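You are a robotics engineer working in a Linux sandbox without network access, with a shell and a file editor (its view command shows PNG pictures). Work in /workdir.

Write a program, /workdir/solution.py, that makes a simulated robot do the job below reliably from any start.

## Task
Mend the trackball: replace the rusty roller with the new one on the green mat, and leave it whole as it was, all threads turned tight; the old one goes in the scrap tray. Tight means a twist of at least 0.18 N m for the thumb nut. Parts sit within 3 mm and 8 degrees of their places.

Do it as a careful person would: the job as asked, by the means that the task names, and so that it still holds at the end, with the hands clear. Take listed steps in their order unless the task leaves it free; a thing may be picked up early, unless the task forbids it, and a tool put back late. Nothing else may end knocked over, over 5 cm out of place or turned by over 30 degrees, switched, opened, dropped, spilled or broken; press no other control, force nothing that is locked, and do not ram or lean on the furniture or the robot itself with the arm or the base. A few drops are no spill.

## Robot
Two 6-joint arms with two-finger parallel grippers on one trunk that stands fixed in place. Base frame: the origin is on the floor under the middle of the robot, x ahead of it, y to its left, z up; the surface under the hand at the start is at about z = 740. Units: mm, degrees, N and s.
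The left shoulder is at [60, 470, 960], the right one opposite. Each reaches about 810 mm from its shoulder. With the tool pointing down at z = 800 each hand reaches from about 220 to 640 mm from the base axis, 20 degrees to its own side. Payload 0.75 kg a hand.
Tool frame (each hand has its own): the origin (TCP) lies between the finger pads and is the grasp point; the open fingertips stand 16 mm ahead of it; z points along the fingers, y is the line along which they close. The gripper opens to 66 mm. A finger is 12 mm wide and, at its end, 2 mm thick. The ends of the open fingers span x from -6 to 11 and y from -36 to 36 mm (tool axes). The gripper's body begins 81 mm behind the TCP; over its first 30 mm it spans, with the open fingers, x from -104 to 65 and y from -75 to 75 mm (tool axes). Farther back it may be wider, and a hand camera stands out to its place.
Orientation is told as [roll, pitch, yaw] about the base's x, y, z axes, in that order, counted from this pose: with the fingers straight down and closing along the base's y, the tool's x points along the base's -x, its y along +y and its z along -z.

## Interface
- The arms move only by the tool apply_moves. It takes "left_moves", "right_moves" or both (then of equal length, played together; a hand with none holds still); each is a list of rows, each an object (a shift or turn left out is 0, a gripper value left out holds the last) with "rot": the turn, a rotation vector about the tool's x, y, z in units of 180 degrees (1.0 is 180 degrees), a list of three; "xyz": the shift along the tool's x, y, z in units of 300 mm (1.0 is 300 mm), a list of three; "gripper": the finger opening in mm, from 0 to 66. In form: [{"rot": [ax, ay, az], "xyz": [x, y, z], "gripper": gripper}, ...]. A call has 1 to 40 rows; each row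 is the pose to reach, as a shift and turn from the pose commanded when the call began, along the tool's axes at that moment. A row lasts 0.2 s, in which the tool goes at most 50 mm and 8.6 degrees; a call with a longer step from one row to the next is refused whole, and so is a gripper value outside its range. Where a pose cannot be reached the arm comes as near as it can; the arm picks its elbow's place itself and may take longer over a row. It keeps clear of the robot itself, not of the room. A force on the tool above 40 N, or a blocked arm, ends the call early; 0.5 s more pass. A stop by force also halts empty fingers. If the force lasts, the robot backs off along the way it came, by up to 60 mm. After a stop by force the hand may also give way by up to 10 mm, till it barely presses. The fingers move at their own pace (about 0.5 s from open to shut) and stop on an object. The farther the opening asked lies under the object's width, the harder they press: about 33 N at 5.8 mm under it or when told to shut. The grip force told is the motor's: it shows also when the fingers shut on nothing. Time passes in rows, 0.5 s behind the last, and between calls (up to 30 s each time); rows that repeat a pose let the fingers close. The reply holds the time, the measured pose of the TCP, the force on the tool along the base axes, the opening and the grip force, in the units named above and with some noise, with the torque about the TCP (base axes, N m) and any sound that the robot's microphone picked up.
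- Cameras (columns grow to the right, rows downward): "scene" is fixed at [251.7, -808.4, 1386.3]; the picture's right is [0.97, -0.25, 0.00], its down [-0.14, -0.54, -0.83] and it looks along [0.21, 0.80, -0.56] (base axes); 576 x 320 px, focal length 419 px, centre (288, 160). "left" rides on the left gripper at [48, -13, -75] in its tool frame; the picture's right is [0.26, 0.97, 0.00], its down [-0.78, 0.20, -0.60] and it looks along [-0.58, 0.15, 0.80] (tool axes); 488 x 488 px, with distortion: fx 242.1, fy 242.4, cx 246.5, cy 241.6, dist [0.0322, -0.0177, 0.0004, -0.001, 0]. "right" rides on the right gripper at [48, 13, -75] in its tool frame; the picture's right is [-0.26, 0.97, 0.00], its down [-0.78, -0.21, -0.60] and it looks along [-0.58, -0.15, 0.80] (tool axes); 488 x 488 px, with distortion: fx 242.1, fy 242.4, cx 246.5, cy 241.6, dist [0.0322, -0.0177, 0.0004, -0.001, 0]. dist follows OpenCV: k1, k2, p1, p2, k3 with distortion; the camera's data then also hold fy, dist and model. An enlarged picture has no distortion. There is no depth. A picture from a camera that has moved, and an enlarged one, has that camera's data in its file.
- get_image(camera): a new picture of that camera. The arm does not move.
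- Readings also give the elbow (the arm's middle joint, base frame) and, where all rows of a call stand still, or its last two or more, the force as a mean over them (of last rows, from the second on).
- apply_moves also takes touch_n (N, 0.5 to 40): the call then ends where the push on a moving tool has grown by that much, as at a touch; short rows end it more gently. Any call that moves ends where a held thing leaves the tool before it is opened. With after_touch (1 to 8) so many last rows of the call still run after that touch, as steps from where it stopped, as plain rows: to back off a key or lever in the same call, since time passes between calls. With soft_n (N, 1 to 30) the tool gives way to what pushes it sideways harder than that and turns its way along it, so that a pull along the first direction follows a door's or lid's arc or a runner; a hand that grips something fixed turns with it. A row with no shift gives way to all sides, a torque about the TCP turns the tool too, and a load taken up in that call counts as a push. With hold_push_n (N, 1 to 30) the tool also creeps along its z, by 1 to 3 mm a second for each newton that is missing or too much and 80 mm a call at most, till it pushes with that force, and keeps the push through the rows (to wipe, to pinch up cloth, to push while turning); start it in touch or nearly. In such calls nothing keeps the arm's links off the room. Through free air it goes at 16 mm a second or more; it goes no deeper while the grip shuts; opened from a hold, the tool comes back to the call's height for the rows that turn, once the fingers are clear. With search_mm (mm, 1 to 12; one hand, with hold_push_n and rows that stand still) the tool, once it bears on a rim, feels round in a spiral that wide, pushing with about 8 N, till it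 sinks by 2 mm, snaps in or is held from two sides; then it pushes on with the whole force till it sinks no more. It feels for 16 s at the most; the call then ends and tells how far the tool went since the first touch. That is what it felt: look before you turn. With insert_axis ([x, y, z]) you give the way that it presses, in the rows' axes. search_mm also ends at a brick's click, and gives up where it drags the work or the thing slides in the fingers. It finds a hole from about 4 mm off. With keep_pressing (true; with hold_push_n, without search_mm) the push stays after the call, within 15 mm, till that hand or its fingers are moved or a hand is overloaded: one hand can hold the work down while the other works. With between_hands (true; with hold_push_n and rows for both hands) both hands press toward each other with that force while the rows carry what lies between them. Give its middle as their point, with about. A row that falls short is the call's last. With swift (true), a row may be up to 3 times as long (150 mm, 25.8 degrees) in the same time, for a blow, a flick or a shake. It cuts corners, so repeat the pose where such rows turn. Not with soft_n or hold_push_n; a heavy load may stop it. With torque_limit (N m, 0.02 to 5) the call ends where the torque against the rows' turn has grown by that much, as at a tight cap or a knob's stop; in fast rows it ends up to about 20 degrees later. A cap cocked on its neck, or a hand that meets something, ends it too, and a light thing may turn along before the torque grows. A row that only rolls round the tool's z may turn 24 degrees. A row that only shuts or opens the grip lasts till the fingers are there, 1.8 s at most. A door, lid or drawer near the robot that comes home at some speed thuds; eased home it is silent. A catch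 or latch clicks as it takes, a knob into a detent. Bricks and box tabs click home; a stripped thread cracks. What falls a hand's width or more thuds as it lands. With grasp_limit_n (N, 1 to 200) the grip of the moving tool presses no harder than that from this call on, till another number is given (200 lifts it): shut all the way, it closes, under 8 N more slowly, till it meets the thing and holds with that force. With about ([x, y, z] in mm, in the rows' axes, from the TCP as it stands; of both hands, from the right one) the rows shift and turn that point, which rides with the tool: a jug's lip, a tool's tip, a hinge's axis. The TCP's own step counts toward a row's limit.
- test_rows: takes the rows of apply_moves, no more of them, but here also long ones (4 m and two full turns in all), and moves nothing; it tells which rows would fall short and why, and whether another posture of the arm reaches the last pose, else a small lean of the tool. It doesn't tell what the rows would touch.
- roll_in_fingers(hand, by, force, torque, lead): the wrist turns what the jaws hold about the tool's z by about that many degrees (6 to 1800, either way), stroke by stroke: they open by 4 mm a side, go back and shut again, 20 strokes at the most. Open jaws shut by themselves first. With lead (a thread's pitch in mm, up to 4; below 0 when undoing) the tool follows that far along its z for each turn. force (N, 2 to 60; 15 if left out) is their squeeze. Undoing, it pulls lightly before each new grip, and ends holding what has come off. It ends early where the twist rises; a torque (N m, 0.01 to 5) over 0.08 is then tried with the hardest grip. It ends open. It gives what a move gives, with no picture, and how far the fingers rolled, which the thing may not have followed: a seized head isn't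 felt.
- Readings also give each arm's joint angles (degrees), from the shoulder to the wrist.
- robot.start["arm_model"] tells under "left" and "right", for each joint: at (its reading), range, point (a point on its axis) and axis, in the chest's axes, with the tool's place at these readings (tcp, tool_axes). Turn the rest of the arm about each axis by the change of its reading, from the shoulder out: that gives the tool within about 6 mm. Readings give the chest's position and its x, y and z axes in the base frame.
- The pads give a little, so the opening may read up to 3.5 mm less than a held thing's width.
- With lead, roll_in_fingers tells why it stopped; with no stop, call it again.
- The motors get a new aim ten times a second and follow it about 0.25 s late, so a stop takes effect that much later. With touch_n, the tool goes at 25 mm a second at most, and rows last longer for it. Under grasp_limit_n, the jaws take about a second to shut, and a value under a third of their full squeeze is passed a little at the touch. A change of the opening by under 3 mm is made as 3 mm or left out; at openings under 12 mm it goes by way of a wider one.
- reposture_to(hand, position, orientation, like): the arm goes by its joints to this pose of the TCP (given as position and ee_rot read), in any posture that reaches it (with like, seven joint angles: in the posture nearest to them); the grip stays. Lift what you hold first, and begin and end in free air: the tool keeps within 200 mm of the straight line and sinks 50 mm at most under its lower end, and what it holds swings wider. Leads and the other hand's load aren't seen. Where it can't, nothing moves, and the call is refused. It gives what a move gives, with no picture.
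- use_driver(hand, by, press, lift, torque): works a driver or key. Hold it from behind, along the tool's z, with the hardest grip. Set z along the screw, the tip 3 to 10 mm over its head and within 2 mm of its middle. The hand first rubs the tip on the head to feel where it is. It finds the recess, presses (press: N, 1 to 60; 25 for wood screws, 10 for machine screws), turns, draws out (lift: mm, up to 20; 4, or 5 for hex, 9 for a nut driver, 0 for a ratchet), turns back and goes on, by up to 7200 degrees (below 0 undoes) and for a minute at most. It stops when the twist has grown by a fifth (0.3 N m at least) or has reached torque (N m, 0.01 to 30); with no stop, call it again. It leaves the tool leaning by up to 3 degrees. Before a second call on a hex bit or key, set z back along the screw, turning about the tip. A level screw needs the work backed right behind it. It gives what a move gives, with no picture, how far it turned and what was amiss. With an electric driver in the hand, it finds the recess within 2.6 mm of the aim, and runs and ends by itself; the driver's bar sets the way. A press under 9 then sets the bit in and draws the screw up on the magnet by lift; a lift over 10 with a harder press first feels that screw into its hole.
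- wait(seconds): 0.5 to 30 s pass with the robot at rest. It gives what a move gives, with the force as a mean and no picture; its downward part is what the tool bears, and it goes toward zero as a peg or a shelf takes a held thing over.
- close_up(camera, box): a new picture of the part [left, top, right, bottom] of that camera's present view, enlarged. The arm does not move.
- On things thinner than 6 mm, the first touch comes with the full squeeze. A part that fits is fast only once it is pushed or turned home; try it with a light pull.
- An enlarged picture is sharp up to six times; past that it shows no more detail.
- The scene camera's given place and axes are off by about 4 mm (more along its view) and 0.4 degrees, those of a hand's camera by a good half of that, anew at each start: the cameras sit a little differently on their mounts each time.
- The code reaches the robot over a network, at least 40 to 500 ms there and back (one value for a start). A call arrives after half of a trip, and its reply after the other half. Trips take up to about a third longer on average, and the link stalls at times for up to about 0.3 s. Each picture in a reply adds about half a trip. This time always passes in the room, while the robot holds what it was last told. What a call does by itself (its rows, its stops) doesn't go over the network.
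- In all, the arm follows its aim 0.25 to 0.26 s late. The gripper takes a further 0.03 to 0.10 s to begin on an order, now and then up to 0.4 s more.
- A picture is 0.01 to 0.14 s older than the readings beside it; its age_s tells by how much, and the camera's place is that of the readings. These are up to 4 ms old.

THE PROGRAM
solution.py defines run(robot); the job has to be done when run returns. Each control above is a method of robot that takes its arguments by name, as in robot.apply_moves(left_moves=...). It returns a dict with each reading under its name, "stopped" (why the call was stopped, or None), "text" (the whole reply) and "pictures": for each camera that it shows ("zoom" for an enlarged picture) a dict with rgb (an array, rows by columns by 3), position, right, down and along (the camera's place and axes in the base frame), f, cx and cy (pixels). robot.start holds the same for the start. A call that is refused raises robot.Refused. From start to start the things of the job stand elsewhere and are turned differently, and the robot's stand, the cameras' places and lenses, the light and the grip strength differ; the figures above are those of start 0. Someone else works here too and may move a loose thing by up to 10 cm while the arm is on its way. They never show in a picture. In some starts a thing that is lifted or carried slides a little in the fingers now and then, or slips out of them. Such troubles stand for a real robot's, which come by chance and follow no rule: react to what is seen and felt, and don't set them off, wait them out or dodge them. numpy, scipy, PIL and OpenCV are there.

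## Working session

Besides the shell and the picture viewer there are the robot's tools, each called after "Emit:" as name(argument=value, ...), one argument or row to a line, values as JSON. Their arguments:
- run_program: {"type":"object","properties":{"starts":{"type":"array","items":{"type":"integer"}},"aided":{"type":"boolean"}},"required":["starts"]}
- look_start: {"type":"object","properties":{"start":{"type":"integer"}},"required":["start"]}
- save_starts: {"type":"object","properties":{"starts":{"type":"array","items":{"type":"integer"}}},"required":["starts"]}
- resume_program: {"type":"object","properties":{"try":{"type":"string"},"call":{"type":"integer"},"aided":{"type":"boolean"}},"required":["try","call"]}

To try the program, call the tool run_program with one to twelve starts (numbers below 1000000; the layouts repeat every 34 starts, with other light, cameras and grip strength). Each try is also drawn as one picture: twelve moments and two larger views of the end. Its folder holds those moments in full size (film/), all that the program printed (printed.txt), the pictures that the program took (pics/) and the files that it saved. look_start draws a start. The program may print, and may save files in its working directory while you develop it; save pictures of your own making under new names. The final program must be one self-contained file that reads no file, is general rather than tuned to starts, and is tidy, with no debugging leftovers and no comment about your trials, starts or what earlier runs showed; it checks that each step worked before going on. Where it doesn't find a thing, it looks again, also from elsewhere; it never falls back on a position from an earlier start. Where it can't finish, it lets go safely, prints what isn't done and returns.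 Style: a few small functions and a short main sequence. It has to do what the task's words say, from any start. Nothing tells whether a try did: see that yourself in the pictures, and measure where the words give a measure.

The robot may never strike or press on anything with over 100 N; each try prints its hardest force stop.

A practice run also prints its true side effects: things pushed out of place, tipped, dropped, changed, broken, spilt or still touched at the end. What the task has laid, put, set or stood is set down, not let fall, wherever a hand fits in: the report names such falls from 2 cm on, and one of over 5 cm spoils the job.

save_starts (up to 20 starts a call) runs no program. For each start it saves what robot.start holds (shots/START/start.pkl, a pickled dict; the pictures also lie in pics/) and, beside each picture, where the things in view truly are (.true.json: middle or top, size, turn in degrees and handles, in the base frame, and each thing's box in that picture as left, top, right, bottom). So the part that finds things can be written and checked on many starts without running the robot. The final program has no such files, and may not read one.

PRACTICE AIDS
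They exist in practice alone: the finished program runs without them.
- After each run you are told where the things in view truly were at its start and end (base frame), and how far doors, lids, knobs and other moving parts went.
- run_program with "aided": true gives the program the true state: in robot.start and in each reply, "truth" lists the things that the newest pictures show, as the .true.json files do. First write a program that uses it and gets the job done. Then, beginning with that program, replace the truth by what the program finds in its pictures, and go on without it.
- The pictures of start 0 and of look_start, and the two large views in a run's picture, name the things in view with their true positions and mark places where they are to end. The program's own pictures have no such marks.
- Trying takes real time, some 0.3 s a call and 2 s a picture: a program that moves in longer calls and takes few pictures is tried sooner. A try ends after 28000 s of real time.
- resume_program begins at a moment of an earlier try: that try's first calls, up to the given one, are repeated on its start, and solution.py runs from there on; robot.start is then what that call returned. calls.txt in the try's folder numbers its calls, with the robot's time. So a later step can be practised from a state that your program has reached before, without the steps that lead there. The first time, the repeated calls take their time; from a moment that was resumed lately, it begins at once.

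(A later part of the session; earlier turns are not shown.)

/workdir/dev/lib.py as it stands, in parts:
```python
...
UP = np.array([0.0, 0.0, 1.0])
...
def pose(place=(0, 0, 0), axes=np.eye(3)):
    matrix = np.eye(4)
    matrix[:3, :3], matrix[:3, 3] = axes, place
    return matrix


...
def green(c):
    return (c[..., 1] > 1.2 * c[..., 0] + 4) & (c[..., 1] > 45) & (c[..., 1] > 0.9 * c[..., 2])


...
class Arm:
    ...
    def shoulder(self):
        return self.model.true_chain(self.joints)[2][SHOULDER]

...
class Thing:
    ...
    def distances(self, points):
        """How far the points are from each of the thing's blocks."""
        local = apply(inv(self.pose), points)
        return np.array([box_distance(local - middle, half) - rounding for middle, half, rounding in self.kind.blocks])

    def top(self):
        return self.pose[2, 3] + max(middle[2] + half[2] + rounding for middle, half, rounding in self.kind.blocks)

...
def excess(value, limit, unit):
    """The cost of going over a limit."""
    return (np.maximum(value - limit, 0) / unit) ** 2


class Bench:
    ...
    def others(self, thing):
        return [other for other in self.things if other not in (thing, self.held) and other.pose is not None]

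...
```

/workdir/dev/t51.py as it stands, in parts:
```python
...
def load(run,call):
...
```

```bash
cd /workdir; cat src/60_bench.py src/70_handle.py
```

```text
# ---------------------------------------------------------------- the bench

# Hand places (x, y, z, yaw) from which the left arm surveys the bench; the right arm's are their mirror images.
VIEWS = [(-60, 110, 200, -15), (-20, 200, 110, 50), (-40, 180, 90, 110), (0, 60, 130, -90),
         (-60, 40, 110, -140), (-130, 40, 130, -15), (90, 0, 130, -15), (-130, 200, 130, -15)]
BENCH_HALF = (205, 420)
SAFE_HEIGHT = 90


def excess(value, limit, unit):
    """The cost of going over a limit."""
    return (np.maximum(value - limit, 0) / unit) ** 2


class Bench:
    """The two arms, the things round them, and how to get about and find them."""

    def __init__(self, robot):
        mat = find_mat(robot.start["pictures"])
        if mat is None:
            mat = find_mat({name: robot.get_image(camera=name)["pictures"][name] for name in robot.start["pictures"]})
        if mat is None:
            raise Trouble("the green mat is not in view")
        self.arms = [Arm(robot, side, inv(mat)) for side in ("left", "right")]
        for arm in self.arms:
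            arm.model.learn(None, arm.model.sight(Picture(robot.start["pictures"][arm.side]), FINGERS, None))
            arm.look()
        self.arm, self.things = self.arms[0], []
        self.held = self.grip = self.grasp = None
        self.cells = grid((0, 0), np.add(MAT_HALF, 4), 4)
        self.vacant = np.zeros(self.cells.shape[:2], bool)

    def add(self, name, kind, at=None):
        self.things.append(Thing(name, [kind], at))
        return self.things[-1]

    def others(self, thing):
        return [other for other in self.things if other not in (thing, self.held) and other.pose is not None]

    def park(self, arm):
        self.arm = arm
        if apart(arm.hand, arm.rest) > 50:
            self.travel(arm.rest)

    def use(self, arm):
        """Make an arm the working one, with the other out of its way."""
        self.park(self.arms[arm is self.arms[0]])
        self.arm = arm

    def travel_height(self, start, goal):
        """How high the fingertips must be on a way; a load is carried no higher than it has to be."""
        if not self.held:
            return SAFE_HEIGHT
        way = np.linspace(start[:3, 3], goal[:3, 3], 40) * (1, 1, 0)
        tops = [other.top() for other in self.others(None)
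                if other.distances(way + UP * other.pose[2, 3]).min() < self.held.kind.radius + 25]
        return max(tops + [22]) + 12 + self.grasp[2, 3]

    def travel(self, hand, opening=None):
        start = self.arm.hand
        if apart(start, hand) > 6 or norm(gap(hand, start)[3:]) > 6:
            for end in (start, hand):
                rise = self.travel_height(start, hand) - end[2, 3]
                if rise > 3:
                    self.arm.move(lifted(end, rise))
        self.arm.move(hand, opening=opening)

    def survey(self):
        """Look the bench over with both arms, which calibrates them and shows where the mat is bare."""
        pictures = []
        for arm in self.arms:
            self.use(arm)
            for x, y, z, yaw in VIEWS:
                y = max(y, arm.sign * arm.shoulder[1] - np.sqrt(610 ** 2 - (x - arm.shoulder[0]) ** 2))
                self.travel(downward((x, arm.sign * y, z), arm.sign * yaw), 66)
                pictures.append(arm.look())
                pixels = pictures[-1].pixels(self.cells)
                self.vacant |= green(pictures[-1].colours(pixels)) & pictures[-1].shows(pixels)
        return pictures

    def resting(self, thing, places):
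        """The places, raised or lowered onto whatever would bear the thing there."""
        places = places.reshape(-1, 3).copy()
        places[:, 2] = np.where(box_distance(places, MAT_HALF) < 0, 0, -MAT_THICKNESS)
        for other in self.others(thing):
            if other.kind.deck and other.kind.radius > thing.kind.radius:
                over = box_distance(apply(inv(other.pose), places), other.kind.deck[0]) < 0
                places[over, 2] = np.maximum(places[over, 2], other.pose[2, 3] + other.kind.deck[1])
        return places

    def lay(self, thing):
        """Take a thing to lie level on whatever is under it."""
        thing.pose = flat(*self.resting(thing, thing.pose[:3, 3])[0], heading(thing.pose[:, 0]))

    def match(self, picture, thing, places, kind):
        """Match a thing at those of the places that no twin of it takes up."""
        for other in self.others(thing):
            if other.kinds[0] is thing.kinds[0]:
                places = places[norm(places[:, :2] - other.pose[:2, 3], axis=1) > 14]
        return thing.match(picture, places, kind) if len(places) else (0, None)

    def see(self, picture, thing, height_slack=0.4):
        """Update from a picture how a thing lies; tell whether it is still about where it was."""
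        finds = []
        for kind in thing.kinds:
            places = grid(thing.pose[:, 3], (24, 24), kind.looks.cell, thing.pose[2, 3]).reshape(-1, 3)
            rating, guess = self.match(picture, thing, places, kind)
            if rating <= kind.looks.least and len(thing.kinds) > 1:
                continue
            guesses = [guess] * int(rating > kind.looks.least) + [thing.pose]
            if kind is NUT_ON_EDGE:
                guesses += [guess @ flat(0, 0, 0, 180) for guess in guesses]
            slack = (5, 5, 5 if kind is BALL else height_slack, 0.1, 0.1, 4)
            finds.append((*locate(picture, kind, guesses, slack), kind))
        margin, at, kind = max(finds, key=lambda find: find[0], default=(0, None, None))
        if kind is COVER and margin < 0.3:
            askew = locate_askew(picture, thing.pose)
            if askew[0] > 0.4:
                margin, at = askew
        if margin > 0:
            thing.pose, thing.kind = at, kind
        return margin > 0

    def view(self, at, turn=0, height=100):
        """A picture of a place from above, by the arm that gets there more easily."""
        self.use(min(self.arms, key=lambda arm: max(apart(at, pose(arm.shoulder)), 620) + (arm is not self.arm)))
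        yaw = heading(at[:3, 3] - self.arm.shoulder) + turn
        self.travel(downward((min(at[0, 3], 130), at[1, 3], at[2, 3] / 2 + height), yaw), 66)
        return self.arm.look()

    def inspect(self, thing, base=None):
        """Look at a thing and its base, if any. A roller may lie at a slope, which takes three views to tell."""
        roller, pictures, guesses = thing.kind.grips is STEEL_ROLLER.grips, [], [thing.pose]
        for turn in (0, 100, -100):
            pictures.append(self.view(guesses[0], turn, 88))
            if base and base.kind:
                self.see(pictures[-1], base)
            if self.see(pictures[-1], thing) and not roller:
                return True
            if all(norm(gap(thing.pose, guess)) > 6 for guess in guesses):
                guesses.append(thing.pose)
            thing.pose = guesses[0]
        return roller and thing.triangulate(pictures, guesses)

    def search(self, thing, pictures):
        """Look closely at the likeliest places that the pictures show for a thing, until it is found."""
        places = self.resting(thing, grid((0, 0), BENCH_HALF, thing.kind.looks.cell))
        if thing.kind is COVER:
            places = np.vstack([places, places * (1, 1, 0) + UP * RIM])
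        finds, tried = [], []
        for picture, kind in product(pictures, thing.kinds):
            rays = places - picture.camera[:3, 3]
            near = places[norm(rays[:, :2], axis=1) < -1.3 * rays[:, 2]]
            rating, guess = self.match(picture, thing, near[picture.shows(picture.pixels(near))], kind)
            finds.append((rating - kind.looks.least, guess))
        for margin, guess in sorted(finds, key=lambda find: -find[0]):
            if margin > 0 and all(apart(guess, other) > 10 for other in tried):
                tried.append(guess)
                known, thing.pose = thing.pose, guess
                if self.inspect(thing):
                    return True
                thing.pose = known
        return False

    def find(self, thing, pictures=()):
        """Find a thing: where it was, else in the given pictures, else by looking all over the bench."""
        if (thing.pose is not None and self.inspect(thing)) or self.search(thing, pictures):
            return
        last = np.eye(4) if thing.pose is None else thing.pose
        spots = [flat(*spot) for spot in grid((0, 0), (130, 240), 120).reshape(-1, 3)]
        for turn, spot in product((0, 80), [last] + sorted(spots, key=lambda spot: apart(spot, last))):
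            if self.search(thing, [self.view(spot, turn)]):
                return
        raise Lost(f"the {thing.name} is nowhere to be seen")

    def bare_spot(self, thing):
        """A spot on the mat with room for a thing, in easy reach; with an empty hand, a look makes sure of it."""
        for _ in range(6):
            room = 4 * cv2.distanceTransform(self.vacant.astype(np.uint8), cv2.DIST_L2, 5)
            for other in self.others(thing):
                beside = other.distances(self.cells + UP * other.pose[2, 3]).min(0)
                room = np.minimum(room, beside - 0.4 * other.top())
            stretch = np.array([norm((self.cells - arm.shoulder)[..., :2], axis=-1) for arm in self.arms])
            stretch = stretch[0] if thing.kind is COVER else stretch.max(0)
            cost = (excess(thing.kind.radius + 28, room, 6) + excess(stretch, 555, 25)
                    + norm(self.cells - thing.pose[:3, 3], axis=-1) / 150)
            spot = pose(self.cells.reshape(-1, 3)[cost.argmin()])
            if self.held:
                return spot
            picture = self.view(spot)
            for solid in thing.kind.looks.solids:
                picture.blank(apply(thing.pose, solid.corners))
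            pixels = picture.pixels(self.cells)
            taken = picture.shows(pixels) & ~green(picture.colours(pixels))
            taken &= norm(self.cells - spot[:3, 3], axis=-1) < max(thing.kind.radius, 28)
            if taken.sum() < 5:
                return spot
            self.vacant &= ~taken
        raise Trouble(f"there is no room for the {thing.name}")

    def effort(self, arm, hands, thing, grip):
        """How awkward each of these hand poses on a thing is: by lean, roll, stretch and nearness to other things."""
        stretch, bend, roll = arm.posture(lifted(hands, 25))
        cost = (lean(hands) / 7) ** 2 + (roll / 80) ** 2 + excess(stretch, 555, 20) + excess(stretch, 585, 3)
        able = (stretch < WRIST_REACH) & (bend > 18) & (bend < 118) & (np.abs(roll) < 155) & arm.clears_stand(hands)
        cost[~able] = np.inf
        spots = np.vstack([*finger_spots(grip.opening), *finger_spots(grip.width)[:, :6], PALM])
        spots = spots @ hands[able, :3, :3].transpose(0, 2, 1) + hands[able, None, :3, 3]
        gaps = [LEAFLET_FOOT + LEAFLET_SLOPE * spots[..., 2] - spots[..., 0] - 5,
                np.maximum(box_distance(spots, MAT_HALF), spots[..., 2]) + 3]
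        for other in self.others(thing):
            if apart(other.pose, hands[0]) < other.kind.radius + 90:
                gaps += list(other.distances(spots))
        cost[able] += excess(7, np.min(gaps, 2), 1.4).sum(0)
        return cost


# ---------------------------------------------------------------- picking up and setting down

# Where a thing belongs: at one of the poses, in the frame of base. It must be lined up before it comes
# within entry mm of its final height, and counts as there within tolerance mm of an area of half size room.
Seat = namedtuple("Seat", "base poses entry tolerance room", defaults=[(0, 0)])
Plan = namedtuple("Plan", "cost arm grip grasp seat")


def parking(bench, thing, lie=np.eye(4)):
    return Seat(Thing("bare spot", [], bench.bare_spot(thing)), turned(np.eye(4), 15) @ lie, 0, 24)


def list_grasps(grip):
    """The poses that a hand may have on a thing, in the thing's frame."""
    pitches, sways = range(-grip.pitch, grip.pitch + 1, 3), range(-grip.sway, grip.sway + 1, 4)
    tips, hands = finger_spots(grip.opening)[:, :6], []
    for pitch, sway, low in product(pitches, sways, grip.lows):
        axes = rot((sway, 0, 0)) @ rot((0, pitch, 0)) @ DOWN
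        depth = (low - grip.height - (tips @ axes[2]).min()) / axes[2, 2]
        if depth > 1:
            hands.append(pose(UP * grip.height + axes[:, 2] * depth, axes))
    return np.vstack([flat(0, 0, 0, yaw) @ hands for yaw in grip.yaws])


def plan(bench, thing, seat):
    """The easiest arm, grasp and final pose for taking a thing to a seat, and what a new grip midway would save."""
    plans, parts = [], []
    for arm, grip in [(bench.arm, bench.grip)] if bench.held else product(bench.arms, thing.kind.grips):
        grasps = bench.grasp[None] if bench.held else list_grasps(grip)
        taking = 0.7 * (grasps[:, 2, 3] - grasps[:, 2, 3].min()) + 15 * thing.kind.grips.index(grip)
        for axes in thing.missed:
            taking += 10 * (norm((thing.pose @ grasps)[:, :3, :3] - axes, axis=(1, 2)) < 0.3)
        if not bench.held:
            taking += bench.effort(arm, thing.pose @ grasps, thing, grip)
        leaving = np.array([bench.effort(arm, seat.base.pose @ at @ grasps, thing, grip) for at in seat.poses])
        at, grasp = np.unravel_index((taking + leaving).argmin(), leaving.shape)
        plans.append(Plan(taking[grasp] + leaving[at, grasp], arm, grip, grasps[grasp], seat.poses[at]))
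        parts.append((taking.min(), leaving.min()))
    best = min(plans, key=lambda plan: plan.cost + (plan.arm is not bench.arm))
    if np.isinf(np.min(parts, 0)).any():
        raise Trouble(f"the {thing.name} or its place is out of reach")
    return best, best.cost - np.min(parts, 0).sum()


def surround(bench, thing, grip, grasp):
    """Put the open fingers round a thing, after a last look at it from just above."""
    arm, kind, expected = bench.arm, thing.kind, thing.pose
    arm.anchor()
    bench.travel(lifted(expected @ grasp, 22 + thing.top() - (expected @ grasp)[2, 3]), grip.opening)
    found = bench.see(arm.look(), thing) and thing.kind is kind
    if not found or apart(thing.pose, expected) > 8 or norm(gap(thing.pose, expected)[3:]) > 30:
        raise Trouble(f"the {thing.name} is not as it was")
    hand = thing.pose @ grasp
    above = lifted(hand, thing.top() - hand[2, 3] + 4)
    arm.move(above)
    arm.settle(above, 1.5, 4)
    arm.settle(hand)
    if norm(gap(hand, arm.hand)[:3]) > 4:
        thing.missed.append(hand[:3, :3])
        raise Trouble(f"the fingers do not get round the {thing.name}")


def take(bench, thing, grip):
    """Shut the fingers on a thing, which centres it between them, and lift it straight out of its place."""
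    arm, axes = bench.arm, bench.arm.hand[:3, :3]
    arm.grip(0)
    if abs(arm.width - grip.width) > 3.5:
        thing.missed.append(axes)
        raise Trouble(f"the fingers did not close on the {thing.name}")
    start = arm.hand
    grasp = inv(thing.pose) @ pose(start[:3, 3], axes)
    bench.held, bench.grip = thing, grip
    bench.grasp = grasp @ pose(apply(inv(grasp), UP * grip.height) * (0, 1, 0))
    for least in (9, 13):
        arm.settle(lifted(start, 19), 2, 4, 8)
        if arm.hand[2, 3] - start[2, 3] < least:
            arm.settle(start, 2, 2)
            let_go(bench)
            raise Trouble(f"the {thing.name} does not come free")


def check_hold(bench, picture):
    """Measure how the held thing sits in the fingers, if it has edges that show there."""
    thing, hand = bench.held, bench.arm.hand
    if thing.kind.looks.solids and thing.measure(picture, [hand @ inv(bench.grasp)], (3, 3, 0.7, 1, 1, 3)):
        bench.grasp = inv(thing.pose) @ hand


def set_down(bench, seat, at):
    """Carry the held thing to a seat, line it up by two looks on the way down, and lower it into place."""
    arm, thing, base = bench.arm, bench.held, seat.base
    hand = base.pose @ at @ bench.grasp
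    for height in (bench.travel_height(hand, hand) - hand[2, 3], seat.entry + 10):
        bench.travel(lifted(hand, height))
        if base.kind:
            picture = arm.look(learn=False)
            check_hold(bench, picture)
            if thing.kind is not COVER and not bench.see(picture, base):
                raise Trouble(f"the {base.name} is not where it was")
            hand = base.pose @ at @ bench.grasp
    if seat.entry:
        arm.settle(lifted(hand, seat.entry + 3), 0.4, 1.5)
    arm.settle(hand, min(0.4 * seat.tolerance, 2))
    if arm.hand[2, 3] - hand[2, 3] > (2.5 if seat.entry else 11):
        raise Trouble(f"the {thing.name} does not go down into its place")


def let_go(bench):
    """Open the fingers and draw them straight up."""
    arm, thing = bench.arm, bench.held
    thing.pose, bench.held = arm.hand @ inv(bench.grasp), None
    arm.grip(bench.grip.opening)
    withdraw(arm)


def withdraw(arm):
    arm.settle(lifted(arm.hand, 16), 2, 4)
    arm.move(lifted(arm.hand, 25))


def carry(bench, thing, seat, regrip=False):
    """One attempt at moving a thing to a seat; with regrip, by way of the mat if another arm or grip is better."""
    best, saving = plan(bench, thing, seat)
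    if regrip and saving > 12:
        carry(bench, thing, parking(bench, thing))
        best, saving = plan(bench, thing, seat)
    if np.isinf(best.cost):
        raise Trouble(f"no arm can take the {thing.name} to its place")
    bench.use(best.arm)
    surround(bench, thing, best.grip, best.grasp)
    take(bench, thing, best.grip)
    if thing.pose[2, 2] < np.cos(np.radians(4)):
        best.arm.move(flat(*thing.pose[:2, 3], RIM + 30, heading(thing.pose[:, 0])) @ bench.grasp, pace=8)
    set_down(bench, seat, best.seat)
    let_go(bench)
    thing.pose = seat.base.pose @ best.seat


def seated(bench, thing, seat):
    """Look whether a thing is in its seat."""
    def offset():
        return (inv(seat.base.pose @ seat.poses[0]) @ thing.pose)[:3, 3]

    if box_distance(offset(), seat.room) > seat.tolerance + 10 or not bench.inspect(thing, seat.base):
        return False
    uneven = max(abs(offset()[2]), thing.kind.radius * norm(thing.pose[:2, 2]))
    return box_distance(offset(), seat.room) < seat.tolerance and uneven < max(seat.tolerance, 3.2)


def bring(bench, thing, seat):
    if seat.base.kind:
        bench.find(seat.base)
    bench.find(thing)
    if not seated(bench, thing, seat):
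        carry(bench, thing, seat, regrip=True)
        if not seated(bench, thing, seat):
            raise Trouble(f"the {thing.name} is not in its place")


def put_aside(bench, thing):
    bench.find(thing)
    if thing.pose[2, 3] > 3:
        carry(bench, thing, parking(bench, thing))
        if not bench.inspect(thing):
            raise Trouble(f"the {thing.name} is not where it was laid")


def free_hand(bench):
    """After trouble, lay down whatever is still held and draw the hand back."""
    arm, thing = bench.arm, bench.held
    if thing and abs(arm.width - bench.grip.width) < 5:
        arm.settle(lifted(arm.hand, 12), 2, 4)
        seat = parking(bench, thing)
        with suppress(Trouble):
            set_down(bench, seat, plan(bench, thing, seat)[0].seat)
    if thing:
        let_go(bench)
        bench.lay(thing)
    elif arm.hand[2, 3] < SAFE_HEIGHT:
        arm.grip(min(arm.width + 12, 66))
        withdraw(arm)


def persist(bench, step, *arguments):
    """Do a step; where it goes wrong, free the hand and do it again."""
    for tries_left in range(6, -1, -1):
        try:
            return step(bench, *arguments)
        except Trouble as trouble:
            with suppress(Trouble):
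                free_hand(bench)
            if not tries_left or isinstance(trouble, Lost):
                raise
```

```bash
cd /workdir; cat src/80_nuts.py src/90_main.py; cat dev/devtools.py; cat dev/build.sh; ls runs/036_start38 runs/036_start38/pics
```

```text
# ---------------------------------------------------------------- thumb nuts

TIGHT, WRIST_FRICTION = 0.18, 0.12


def on_stud(bench, nut, cover, stud):
    """Look whether a nut is on its stud, and measure how high. Anywhere else it may lie any way up."""
    bench.find(cover)
    nut.kinds, nut.kind = [NUT], NUT
    guesses = np.array([flat(*stud, PLATE + height) for height in (0, THREAD / 2, THREAD)])
    for turn in (0, 60, -60):
        picture = bench.view(cover.pose @ guesses[0], turn, 70)
        if bench.see(picture, cover) and nut.measure(picture, cover.pose @ guesses, (0.3, 0.3, 5, 0.1, 0.1, 0)):
            return True
    nut.kinds = [NUT, NUT_OVERTURNED, NUT_ON_EDGE]
    return False


def turns_undone(nut, cover):
    """The thread's pitch is 1 mm, so this is the nut's height over the cover."""
    return nut.pose[2, 3] - cover.pose[2, 3] - PLATE


def reach_nut(bench, nut, cover):
    """Put the fingers round a nut, just over the cover. Give a function that centres them on it again."""
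    _, arm, grip, grasp, _ = plan(bench, nut, Seat(nut, [np.eye(4)], 0, 0))[0]
    bench.use(arm)
    surround(bench, nut, grip, grasp)
    first, hand = nut.pose, nut.pose @ grasp @ pose(UP * (turns_undone(nut, cover) + 0.5))
    arm.settle(hand, 0.9, 1.5)

    def recentre():
        """The trackball stands loose; staying up to 1 mm behind it keeps it from wandering."""
        bench.see(arm.look(learn=False), nut, height_slack=1.5)
        drift = gap(nut.pose, first)[:3] * (1, 1, 0)
        arm.settle(pose(drift - drift / max(norm(drift), 5)) @ hand, 0.9, 1.5)

    return recentre


def spin(arm, turns, recentre):
    """Turn a nut with a light grip, anticlockwise if turns is positive."""
    scope = min(np.clip(120 - 4 * lean(arm.hand), 60, 110), 165 - abs(arm.joints[ROLL]))
    count = int(abs(turns) * 180 / scope) + 1
    half = turns * 180 / count
    for _ in range(count):
        arm.roll((-half, 21), (2 * half, 36), (-half, None))
        recentre()


def wind(arm):
    """One clockwise stroke with the hardest grip, which ends at a firm twist; give the twist met at its outset.

    Only that one tells of the thread, since a leaning hand binds on the nut as the stroke goes on.
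    """
    arm.roll((40, 0))
    start, angle, twist, outset = arm.joints[ROLL], 0, 0, 0
    while angle < 80 and twist < TIGHT + WRIST_FRICTION + 0.08:
        step = 16 if twist < 0.15 else 5
        arm.roll((-step, None))
        angle, twist = angle + max(step, 8), max(twist, arm.twist)
        if abs(arm.joints[ROLL] - start) < 18:
            outset = twist
    arm.grip(36)
    return outset - WRIST_FRICTION


def take_off(bench, nut, cover, stud):
    """Unscrew a nut and lay it on the mat."""
    if on_stud(bench, nut, cover, stud):
        recentre = reach_nut(bench, nut, cover)
        bench.arm.roll((-20, 0), (50, 36), (-30, None))
        spin(bench.arm, np.clip(THREAD + 1.3 - turns_undone(nut, cover), 1, THREAD + 0.5), recentre)
        withdraw(bench.arm)
        if on_stud(bench, nut, cover, stud) and turns_undone(nut, cover) < THREAD - 1.5:
            raise Trouble("a thumb nut does not come loose")
    put_aside(bench, nut)


def stand_upright(bench, nut):
    """Find a nut and, while it lies upside down or on its edge, tip it over."""
    for _ in range(5):
        bench.find(nut)
        if nut.kind is NUT:
            return
        carry(bench, nut, parking(bench, nut, nut.kind.tipped))
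        bench.lay(nut)
    raise Trouble("a thumb nut does not stand upright")


def screw_on(bench, nut, cover, stud):
    """Set a nut on its stud, run it down and turn it until two strokes have met a tight twist."""
    if not on_stud(bench, nut, cover, stud):
        stand_upright(bench, nut)
        carry(bench, nut, Seat(cover, turned(flat(*stud, PLATE + THREAD), 10), 5, 2), regrip=True)
        if not on_stud(bench, nut, cover, stud):
            raise Trouble("a thumb nut is not on its stud")
    recentre, twists = reach_nut(bench, nut, cover), []
    if turns_undone(nut, cover) > 2:
        spin(bench.arm, 1 - min(turns_undone(nut, cover), THREAD + 0.5), recentre)
    for _ in range(24):
        twists += [twist for twist in [wind(bench.arm)] if twist > TIGHT]
        recentre()
        if len(twists) == 2:
            break
    withdraw(bench.arm)
    if len(twists) < 2 or not on_stud(bench, nut, cover, stud) or turns_undone(nut, cover) > 2.5:
        raise Trouble("a thumb nut is not tight on the cover")
    print(f"A thumb nut is tight at {max(twists):.2f} N m.")


# ---------------------------------------------------------------- the job

def find_trackball(bench, pictures):
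    """The cover, turned so that the nuts are on its studs, and with it the case, the ball and the nuts."""
    cover = bench.add("cover", COVER)
    persist(bench, Bench.find, cover, pictures)

    def nuts_seen(at):
        places = apply(at, [(*stud, PLATE) for stud in STUDS])
        return sum(picture.rate(NUT.looks.marks, places, np.eye(3)).sum() for picture in pictures)

    cover.pose = max(turned(cover.pose, 90)[:2], key=nuts_seen)
    case = bench.add("case", CASE, lifted(cover.pose, -RIM))
    ball = bench.add("ball", BALL, lifted(case.pose, 13.8))
    return case, cover, ball, [bench.add("thumb nut", NUT, cover.pose @ flat(*stud, PLATE)) for stud in STUDS]


def find_rusty_slot(bench, case):
    """The pose of the rusty roller in the open case's frame."""
    slots, marks = turned(np.eye(4), 60) @ SLOT, RUSTY_ROLLER.looks.marks[:3]
    for turn in (0, 70, -70):
        picture = bench.view(case.pose, turn)
        bench.see(picture, case)
        ratings = [picture.rate(marks, at[None, :3, 3], at[:3, :3])[0] for at in case.pose @ slots]
        if max(ratings) > 0.4:
            return slots[np.argmax(ratings)]
    raise Trouble("no roller looks rusty")


def swap_roller(bench, case, new, tray):
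    slot = persist(bench, find_rusty_slot, case)
    rusty = bench.add("rusty roller", RUSTY_ROLLER, case.pose @ slot)
    bench.add("bearings", BEARINGS, rusty.pose)
    for turn in (120, 240):
        bench.add("sound roller", STEEL_ROLLER, case.pose @ flat(0, 0, 0, turn) @ slot)
    persist(bench, bring, rusty, Seat(tray, turned(flat(0, 0, 5), 30), 0, 25, (29, 16)))
    persist(bench, bring, new, Seat(case, turned(slot, 180), 8, 2.5))


def mend(bench):
    pictures = persist(bench, Bench.survey)
    case, cover, ball, nuts = find_trackball(bench, pictures)
    ring, tray, new = bench.add("ball ring", RING), bench.add("scrap tray", TRAY), bench.add("new roller", STEEL_ROLLER)
    for thing in (tray, new, ring):
        persist(bench, Bench.find, thing, pictures)
    persist(bench, Bench.search, bench.add("cradle", CRADLE), pictures)
    for nut, stud in zip(nuts, STUDS):
        persist(bench, take_off, nut, cover, stud)
    persist(bench, put_aside, cover)
    persist(bench, Bench.find, ring)
    persist(bench, bring, ball, Seat(Thing("ball ring", [], ring.pose), turned(flat(0, 0, 4.3), 15), 0, 4))
    swap_roller(bench, case, new, tray)
    persist(bench, bring, ball, Seat(case, turned(flat(0, 0, 13.8), 15), 0, 3))
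    persist(bench, bring, cover, Seat(case, [flat(0, 0, RIM)], 14.5, 2))
    for nut, stud in zip(nuts, STUDS):
        persist(bench, screw_on, nut, cover, stud)


def run(robot):
    try:
        bench = Bench(robot)
        try:
            mend(bench)
        finally:
            persist(bench, Bench.park, bench.arm)
    except Trouble as trouble:
        print(f"The trackball is not mended: {trouble}.")


import pickle, os, sys, copy, time as _time, traceback
np.set_printoptions(precision=1, suppress=True, linewidth=200)
KINDS={k:v for k,v in list(globals().items()) if isinstance(v,Kind)}
def kname(kind): return [k for k,v in KINDS.items() if v is kind][0]
def _freeze(b):
    return dict(arms=[({**a.model.__dict__,'sightings':list(a.model.sightings)},{x:y for x,y in a.__dict__.items() if x not in('robot','model','reply')}) for a in b.arms],
        arm=b.arms.index(b.arm),things=[{**t.__dict__,'kind':kname(t.kind),'kinds':[kname(k) for k in t.kinds]} for t in b.things],
        held=b.things.index(b.held) if b.held else None,rest={k:(tuple(v) if isinstance(v,Grip) else v) for k,v in b.__dict__.items() if k not in('arms','arm','things','held')})
class Spy:
    def __init__(s, robot):
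        s.r=robot; s.start=robot.start; s.Refused=robot.Refused; s.log=[]; s.n=0; s.bench=None; s.snaps={}; s.memo={}
    def snap(s):
        if s.bench: s.snaps[s.n]=(_freeze(s.bench),copy.deepcopy(s.memo))
    def __getattr__(s, name):
        def call(**kw):
            s.snap()
            r=getattr(s.r,name)(**kw); s.n+=1; s.log.append((name,kw,r))
            odd=[l for l in r.get('text','').split('\n') if name!='get_image' and not l.startswith(('left','right','chest','time','stops so far'))]
            if odd: note('   !',s.n,odd)
            return r
        return call
    def dump(s):
        s.snap(); pickle.dump((s.start,[(n,k,{**r,'pictures':0}) for n,k,r in s.log]),open('log.pkl','wb')); pickle.dump(s.snaps,open('snaps.pkl','wb'))
    def truth(s,*words):
        for name,kw,r in s.log[::-1]:
            if r.get('truth'):
                t=r['truth']; t=t if isinstance(t,list) else [e for v in t.values() if isinstance(v,list) for e in v]
                return [(e['name'],e['centre'],e['yaw'],e['tilt']) for e in t if 'tilt' in e and any(w in e['name'] for w in words)]
    def resume(s,run,call):
        snaps=pickle.load(open(f'/workdir/runs/{run}/snaps.pkl','rb')); z,s.memo=snaps[call]; s.n=call
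        s.snaps={k:v for k,v in snaps.items() if k<call}
        b=Bench.__new__(Bench); b.__dict__.update(z['rest']); b.arms=[]; b.things=[]; b.grip=Grip(*b.grip) if getattr(b,'grip',0) else None
        for m,d in z['arms']:
            a=Arm.__new__(Arm); a.__dict__.update(d); a.robot=s; a.model=Model.__new__(Model); a.model.__dict__.update(m); b.arms.append(a)
            if a.side+'_position' in s.start: a.read(s.start)
        for d in z['things']:
            t=Thing(d['name'],[KINDS[k] for k in d.get('kinds',[d['kind']])],d['pose']); t.kind=KINDS[d['kind']]; b.things.append(t)
        b.arm=b.arms[z['arm']]; b.held=None if z['held'] is None else b.things[z['held']]; s.bench=b
        return b
_bench_init=Bench.__init__
def _spy_init(b,robot): _bench_init(b,robot); robot.bench=b
Bench.__init__=_spy_init
_arm_look=Arm.look
SHOTS=[]; PATH=[]; SPY=[None]
def _spy_look(a,*r,**k):
    t=a.hand; p=_arm_look(a,*r,**k); d=a.robot.log[-1][2]['pictures'][a.side]
    SHOTS.append((a.robot.n,a.side,{a.side:{**d,'rgb':None}},p.camera,a.hand,a.width,a.joints.copy(),a.robot.truth(''))); cv2.imwrite(f'look_{a.robot.n:04d}.png',p.rgb[...,::-1].astype(np.uint8))
    for n,c,*_ in SHOTS[-1][-1] or []:
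        if n=='green mat': a.robot.memo['o']=np.r_[c[:2],746.5]
    j=gap(a.hand,t)[:3]
    if norm(j)>1.2: note('   jump',a.robot.n,j)
    return p
Arm.look=_spy_look
_arm_read=Arm.read
def _spy_read(a,r):
    a.reply=r; _arm_read(a,r); PATH.append((a.robot.n,a.side,a.hand,a.joints,a.width,a.twist,r[a.side+'_wrist_force']))
Arm.read=_spy_read
NOTES=open('notes.txt','w',buffering=1)
def note(*a): print(*a,file=NOTES)
def ps(T): return np.r_[T[:3,3],rotvec(T[:3,:3])]
def eul(T): return np.r_[T[:3,3],Rotation.from_matrix(T[:3,:3]).as_euler('zyx',degrees=True)[::-1]]
_measure=Thing.measure
def _true(t):
    s=SPY[0]; T=[(np.array(c)-s.memo.get('o',0),y,ti) for n,c,y,ti in s.truth(t.name.split()[-1].replace('ball','yellow ball')) or []]
    return 'true %s %s %s'%min(T,key=lambda e:norm(e[0]-t.pose[:3,3])) if T else ''
def _spy_measure(t,picture,*a,**k):
    ok=_measure(t,picture,*a,**k)
    if t is not SPY[0].bench.held: note('  meas',SPY[0].n,t.name,eul(t.pose)[[0,1,2,5]] if ok else 'none',_true(t))
    return ok
Thing.measure=_spy_measure
_see=Bench.see
def _spy_see(b,picture,t,**k):
    ok=_see(b,picture,t,**k); note('  see',SPY[0].n,t.name,kname(t.kind) if len(t.kinds)>1 else '',eul(t.pose)[[0,1,2,5] if t.pose[2,2]>.9995 else slice(6)] if ok else 'NOT FOUND',_true(t))
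    return ok
Bench.see=_spy_see
_pin=Thing.triangulate
def _spy_pin(t,pictures,guesses):
    r=[locate_sloping(pictures,t.kind,g) for g in guesses]; ok=_pin(t,pictures,guesses)
    note('  tri',SPY[0].n,t.name,*['%.2f z%.1f s%.0f;'%(m,a[2,3],57*a[2,0]) for m,a in r],'->',eul(t.pose),_true(t))
    return ok
Thing.triangulate=_spy_pin
_settle=Arm.settle
def _spy_settle(a,hand,*r,**k):
    n=a.robot.n; ok=_settle(a,hand,*r,**k)
    if a.robot.n-n>11: note('  settle',n,'+%d'%(a.robot.n-n),r,gap(a.hand,hand))
    return ok
Arm.settle=_spy_settle
def _wrap(name):
    f=globals()[name]
    def g(*a,**k):
        if name not in('check_hold','wind','plan','let_go','seated'): note(name,SPY[0].n,*[x.name for x in a if isinstance(x,Thing)],SPY[0].bench.arm.side[0])
        try: r=f(*a,**k)
        except Trouble as e:
            if not hasattr(e,'told'): e.told=1; note('TROUBLE',SPY[0].n,e)
            raise
        if name=='plan': note('  ->',r[0].arm.side,'cost %.1f save %.1f'%(r[0].cost,r[1]),eul(r[0].grasp@pose(axes=DOWN)))
        if name=='wind': note('  ',name,SPY[0].n,'%.2f'%r)
        if name=='check_hold': b=a[0]; note('  hold',SPY[0].n,r,eul(b.grasp@pose(axes=DOWN)),'at',(b.arm.hand@inv(b.grasp))[:3,3],_true(b.held))
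        if name=='take': note('  width',a[0].arm.width,'grasp',eul(a[0].grasp@pose(axes=DOWN)))
        return r
    globals()[name]=g
for _n in 'plan surround take set_down let_go seated bring put_aside take_off spin screw_on stand_upright free_hand wind check_hold'.split():
    if _n in globals(): _wrap(_n)
def state(a,tag=''):
    r=a.reply; T=a.hand
    note(tag,'#',a.robot.n,'tip',eul(T@pose(axes=DOWN)),'w',a.width,'g',r[a.side+'_grasp_force'],'F',r[a.side+'_wrist_force'],'tw %.2f'%a.twist)
_run=globals().get('run')
def run(robot):
    spy=SPY[0]=Spy(robot); t0=_time.process_time()
    try: (globals().get('experiment') or _run)(spy)
    except Exception as e: traceback.print_exc(file=NOTES); print('EXC',repr(e)[:100])
    note('END',spy.n,'cpu %d'%(_time.process_time()-t0),'looks',len(SHOTS))
    spy.dump(); pickle.dump(SHOTS,open('shots.pkl','wb')); pickle.dump(PATH,open('path.pkl','wb'))
#!/bin/bash
# build.sh [extra files...] -> solution.py ; also dev/lib.py
cd /workdir; cat src/[0-9]*.py > dev/lib.py; cat dev/lib.py "$@" > solution.py; python3 -c "import ast;ast.parse(open('solution.py').read())"
runs/036_start38:
calls.txt
film
film.png
log.pkl
notes.txt
path.pkl
pics
printed.txt
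shots.pkl
snaps.pkl
solution.py

runs/036_start38/pics:
000_left.json
000_left.png
000_right.json
000_right.png
000_scene.json
000_scene.png
001_scene.json
001_scene.png
002_right.json
002_right.png
003_left.json
003_left.png
```

```bash
cd /workdir; python3 -c "
import cv2,numpy as np
d='runs/036_start38/pics/'
a=[cv2.imread(d+n) for n in ('000_scene.png','000_left.png','000_right.png')]
a[0]=cv2.copyMakeBorder(a[0],0,168,0,0,cv2.BORDER_CONSTANT)
cv2.imwrite('view/a.png',np.hstack(a))
"; tail -30 runs/036_start41/notes.txt | cut -c1-150; ls runs/036_start41/look_* | tail -5; ls runs/036_start44/look_* | tail -5
```

```text
TROUBLE 533 there is no room for the rusty roller
free_hand 533 r
bring 533 rusty roller r
  see 535 scrap tray  [  -3.3 -149.2    0.   -94. ] true [  -3.  -150.    11.5] -87.0 0
  see 538 rusty roller  [  18.5   20.4   15.7 -147.7] true [18.  20.  22.5] 32.0 11
  see 540 rusty roller  [  18.6   19.7   15.7 -147.7] true [18.  20.  22.5] 32.0 11
  see 542 rusty roller  [  17.9   19.9   15.7 -149.7] true [18.  20.  22.5] 32.0 11
  tri 542 rusty roller 0.34 z14.9 s-1; -> [  18.2   20.1   15.7   -0.     0.  -147.7] true [18.  20.  22.5] 32.0 11
  -> left cost 38.8 save 35.2 [ -0.5   0.    5.3  -0.   24.  180. ]
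TROUBLE 555 there is no room for the rusty roller
free_hand 555 r
bring 555 rusty roller r
  see 557 scrap tray  [  -3.1 -149.6    0.   -90. ] true [  -3.  -150.    11.5] -87.0 0
  see 561 rusty roller  [  18.4   21.1   15.7 -147.7] true [18.  20.  22.5] 32.0 11
  see 563 rusty roller  [  18.6   20.5   15.7 -149.7] true [18.  20.  22.5] 32.0 11
  see 565 rusty roller  [  18.1   20.3   15.7 -147.7] true [18.  20.  22.5] 32.0 11
  tri 565 rusty roller 0.34 z15.2 s-3; -> [  18.5   20.5   15.7   -0.     0.  -147.7] true [18.  20.  22.5] 32.0 11
  -> left cost 38.8 save 35.6 [ -0.5   0.    5.3  -0.   24.  180. ]
TROUBLE 578 there is no room for the rusty roller
free_hand 578 r
bring 578 rusty roller r
  see 580 scrap tray  [  -3.3 -149.7    0.   -92. ] true [  -3.  -150.    11.5] -87.0 0
  see 584 rusty roller  [  18.5   20.1   15.7 -145.7] true [18.  20.  22.5] 32.0 11
  see 586 rusty roller  [  18.7   19.8   15.7 -147.7] true [18.  20.  22.5] 32.0 11
  see 588 rusty roller  [  18.    20.    15.7 -145.7] true [18.  20.  22.5] 32.0 11
  tri 588 rusty roller 0.39 z15.3 s3; -> [  18.2   19.9   15.7   -0.     0.  -146.2] true [18.  20.  22.5] 32.0 11
  -> left cost 38.2 save 34.2 [ -0.5   0.    5.3  -0.   24.  180. ]
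TROUBLE 601 there is no room for the rusty roller
free_hand 601 r
END 602 cpu 163 looks 153
runs/036_start41/look_0593.png
runs/036_start41/look_0595.png
runs/036_start41/look_0597.png
runs/036_start41/look_0599.png
runs/036_start41/look_0601.png
runs/036_start44/look_0418.png
runs/036_start44/look_0420.png
runs/036_start44/look_0422.png
runs/036_start44/look_0424.png
runs/036_start44/look_0426.png
```

View /workdir/view/a.png

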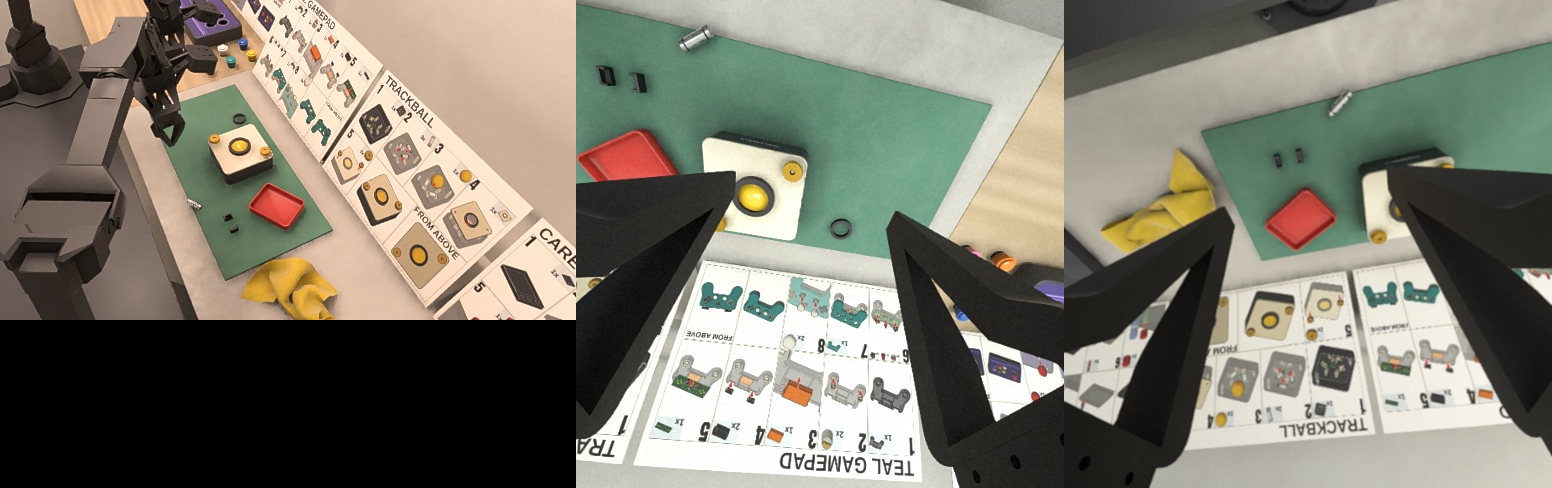

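```bash
cd /workdir; cat > dev/t70.py <<'E'
import sys; sys.path.insert(0,'dev')
from lib import *
out=[]
for f in ['runs/036_start41/look_0599.png','runs/036_start41/look_0601.png','runs/036_start44/look_0424.png','runs/036_start44/look_0426.png']:
    im=cv2.imread(f); c=im[...,::-1].astype(np.float32)
    g=green(c); m=im.copy(); m[~g]=(255,0,255)
    print(f,np.median(c[g],0),c[g].std(0))
    out.append(np.vstack([im,m]))
cv2.imwrite('view/a.png',cv2.resize(np.hstack(out),None,fx=.8,fy=.8,interpolation=cv2.INTER_AREA))
E
python3 dev/t70.py; python3 -c "
import cv2,numpy as np
im=cv2.imread('/workdir/runs/036_start38/pics/000_scene.png')[...,::-1]
print(im[100:110,195:205].reshape(-1,3).mean(0), im[240:250,230:240].reshape(-1,3).mean(0), im[290:300,340:350].reshape(-1,3).mean(0))"; ls shots | wc -l; ls shots | tr '\n' ' '
```

```text
runs/036_start41/look_0599.png [ 90. 130. 110.] [17.553783 23.898243 21.296106]
runs/036_start41/look_0601.png [ 91. 132. 112.] [18.10113  24.642277 21.883799]
runs/036_start44/look_0424.png [ 85. 121. 102.] [14.859045 20.407465 17.524908]
runs/036_start44/look_0426.png [ 81. 116.  97.] [14.098997 19.384903 16.654816]
[120.01 145.76 113.64] [ 94.89 116.04  89.18] [222.7  190.95 166.41]
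34
0 1 10 11 12 13 14 15 16 17 18 19 2 20 21 22 23 24 25 26 27 28 29 3 30 31 32 33 4 5 6 7 8 9 
```

View /workdir/view/a.png

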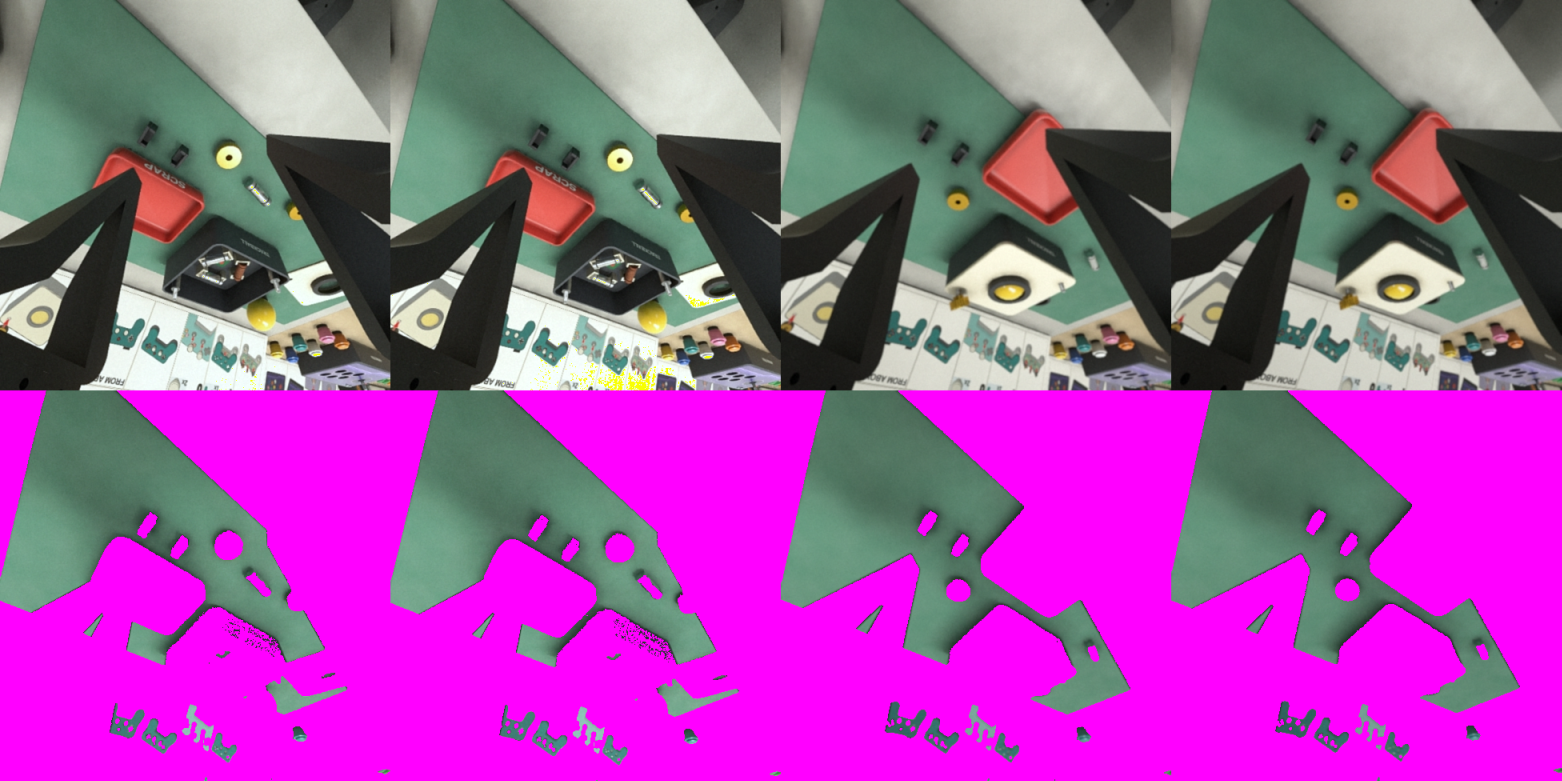

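```bash
cd /workdir; cat dev/t51.py | head -40; cat > dev/t71.py <<'E'
import sys; sys.path.insert(0,'dev')
from lib import *
import t51
out=[]
for run,call,name in (('036_start41',599,9),('036_start44',424,4),('036_start41',455,9),('036_start44',270,4)):
    b=t51.load(run,call); thing=b.things[name]; self=b
    print(run,[(t.name,None if t.pose is None else t.pose[:3,3].round()) for t in b.things],[a.shoulder.round() for a in b.arms])
    room = 4 * cv2.distanceTransform(self.vacant.astype(np.uint8), cv2.DIST_L2, 5)
    for other in self.others(thing):
        beside = other.distances(self.cells + UP * other.pose[2, 3]).min(0)
        room = np.minimum(room, beside - 0.4 * other.top())
    stretch = np.array([norm((self.cells - arm.shoulder)[..., :2], axis=-1) for arm in self.arms]).max(0)
    cost = (excess(thing.kind.radius + 28, room, 6) + excess(stretch, 555, 25)+ norm(self.cells - thing.pose[:3, 3], axis=-1) / 150)
    i=cost.argmin(); print(' spot',self.cells.reshape(-1,3)[i],room.ravel()[i],stretch.ravel()[i],cost.min())
    im=np.dstack([self.vacant*120,np.clip(room*5,0,255),self.vacant*0]).astype(np.uint8); im.reshape(-1,3)[i]=(0,0,255)
    out.append(im[::-1,::-1])
cv2.imwrite('view/a.png',cv2.resize(np.vstack([np.hstack(out[:2]),np.hstack(out[2:])]),None,fx=4,fy=4,interpolation=cv2.INTER_NEAREST))
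E
python3 dev/t71.py
```

```text
from vt import *
KINDS={k:v for k,v in list(globals().items()) if isinstance(v,Kind)}
def load(run,call):
    Z=pickle.load(open(f'/workdir/runs/{run}/snaps.pkl','rb')); z=Z[call][0]
    b=Bench.__new__(Bench); b.__dict__.update(z['rest']); b.arms=[]; b.things=[]
    for m,d in z['arms']:
        a=Arm.__new__(Arm); a.__dict__.update(d); a.model=Model.__new__(Model); a.model.__dict__.update(m); b.arms.append(a)
    for d in z['things']:
        t=Thing(d['name'],[KINDS[k] for k in d['kinds']],d['pose']); t.kind=KINDS[d['kind']]; b.things.append(t)
    b.arm=b.arms[z['arm']]; b.held=None if z['held'] is None else b.things[z['held']]
    return b
if __name__=='__main__':
    ims=[]
    for run,c in (('031_start14',443),('031_start5',485)):
        b=load(run,c); print([a.shoulder for a in b.arms]); 
        for t in b.things: print(t.name,None if t.pose is None else t.pose[:3,3])
        ims.append(cv2.resize(np.dstack([b.vacant[::-1,::-1].astype(np.uint8)*255]*3),None,fx=5,fy=5,interpolation=0))
    save('a.png',np.vstack(ims))
036_start41 [('cover', array([-32., 190.,   1.])), ('case', array([32., -2.,  0.])), ('ball', array([ 85., 140.,   5.])), ('thumb nut', array([-101., -115.,   -0.])), ('thumb nut', array([-101.,    1.,   -0.])), ('ball ring', array([ 85., 140.,   1.])), ('scrap tray', array([  -3., -150.,    0.])), ('new roller', array([-87., -55.,   0.])), ('cradle', array([ -70., -170.,    0.])), ('rusty roller', array([18., 20., 16.])), ('bearings', array([18., 20., 16.])), ('sound roller', array([ 20., -25.,  16.])), ('sound roller', array([59., -1., 16.]))] [array([-408.,  391.,  216.]), array([-407., -548.,  213.])]
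 spot [-111. -158.    0.] 24.0 624.323275110438 25.158902623681712
036_start44 [('cover', array([30.,  0., 47.])), ('case', array([30., -0.,  0.])), ('ball', array([30., -0., 14.])), ('thumb nut', array([ -22., -121.,   -0.])), ('thumb nut', array([ 80., -42.,  57.])), ('ball ring', array([ 85., 140.,   0.])), ('scrap tray', array([-106.,  -70.,    0.])), ('new roller', array([-50., 107.,   0.])), ('cradle', array([ -68., -170.,   -0.]))] [array([-409.,  395.,  217.]), array([-412., -552.,  214.])]
 spot [-111. -158.    0.] 24.0 627.6552144270654 18.0138023781633
036_start41 [('cover', array([-32., 190.,   1.])), ('case', array([32., -2.,  0.])), ('ball', array([ 85., 140.,   5.])), ('thumb nut', array([-101., -115.,   -0.])), ('thumb nut', array([-101.,    1.,   -0.])), ('ball ring', array([ 85., 140.,   1.])), ('scrap tray', array([  -3., -150.,    0.])), ('new roller', array([-87., -55.,   0.])), ('cradle', array([ -70., -170.,    0.])), ('rusty roller', array([18., 20., 16.])), ('bearings', array([18., 20., 16.])), ('sound roller', array([ 20., -25.,  16.])), ('sound roller', array([59., -1., 16.]))] [array([-408.,  391.,  216.]), array([-407., -548.,  214.])]
 spot [-111. -158.    0.] 24.0 624.3938321164208 25.174698346199158
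036_start44 [('cover', array([30.,  0., 47.])), ('case', array([30., -0.,  0.])), ('ball', array([30., -0., 14.])), ('thumb nut', array([ -22., -121.,   -0.])), ('thumb nut', array([ 80., -42.,  57.])), ('ball ring', array([ 85., 140.,   0.])), ('scrap tray', array([-106.,  -70.,    0.])), ('new roller', array([-50., 107.,   0.])), ('cradle', array([ -68., -170.,   -0.]))] [array([-409.,  395.,  217.]), array([-412., -551.,  216.])]
 spot [-111. -158.    0.] 24.0 627.8087810816035 18.047890272453333
```

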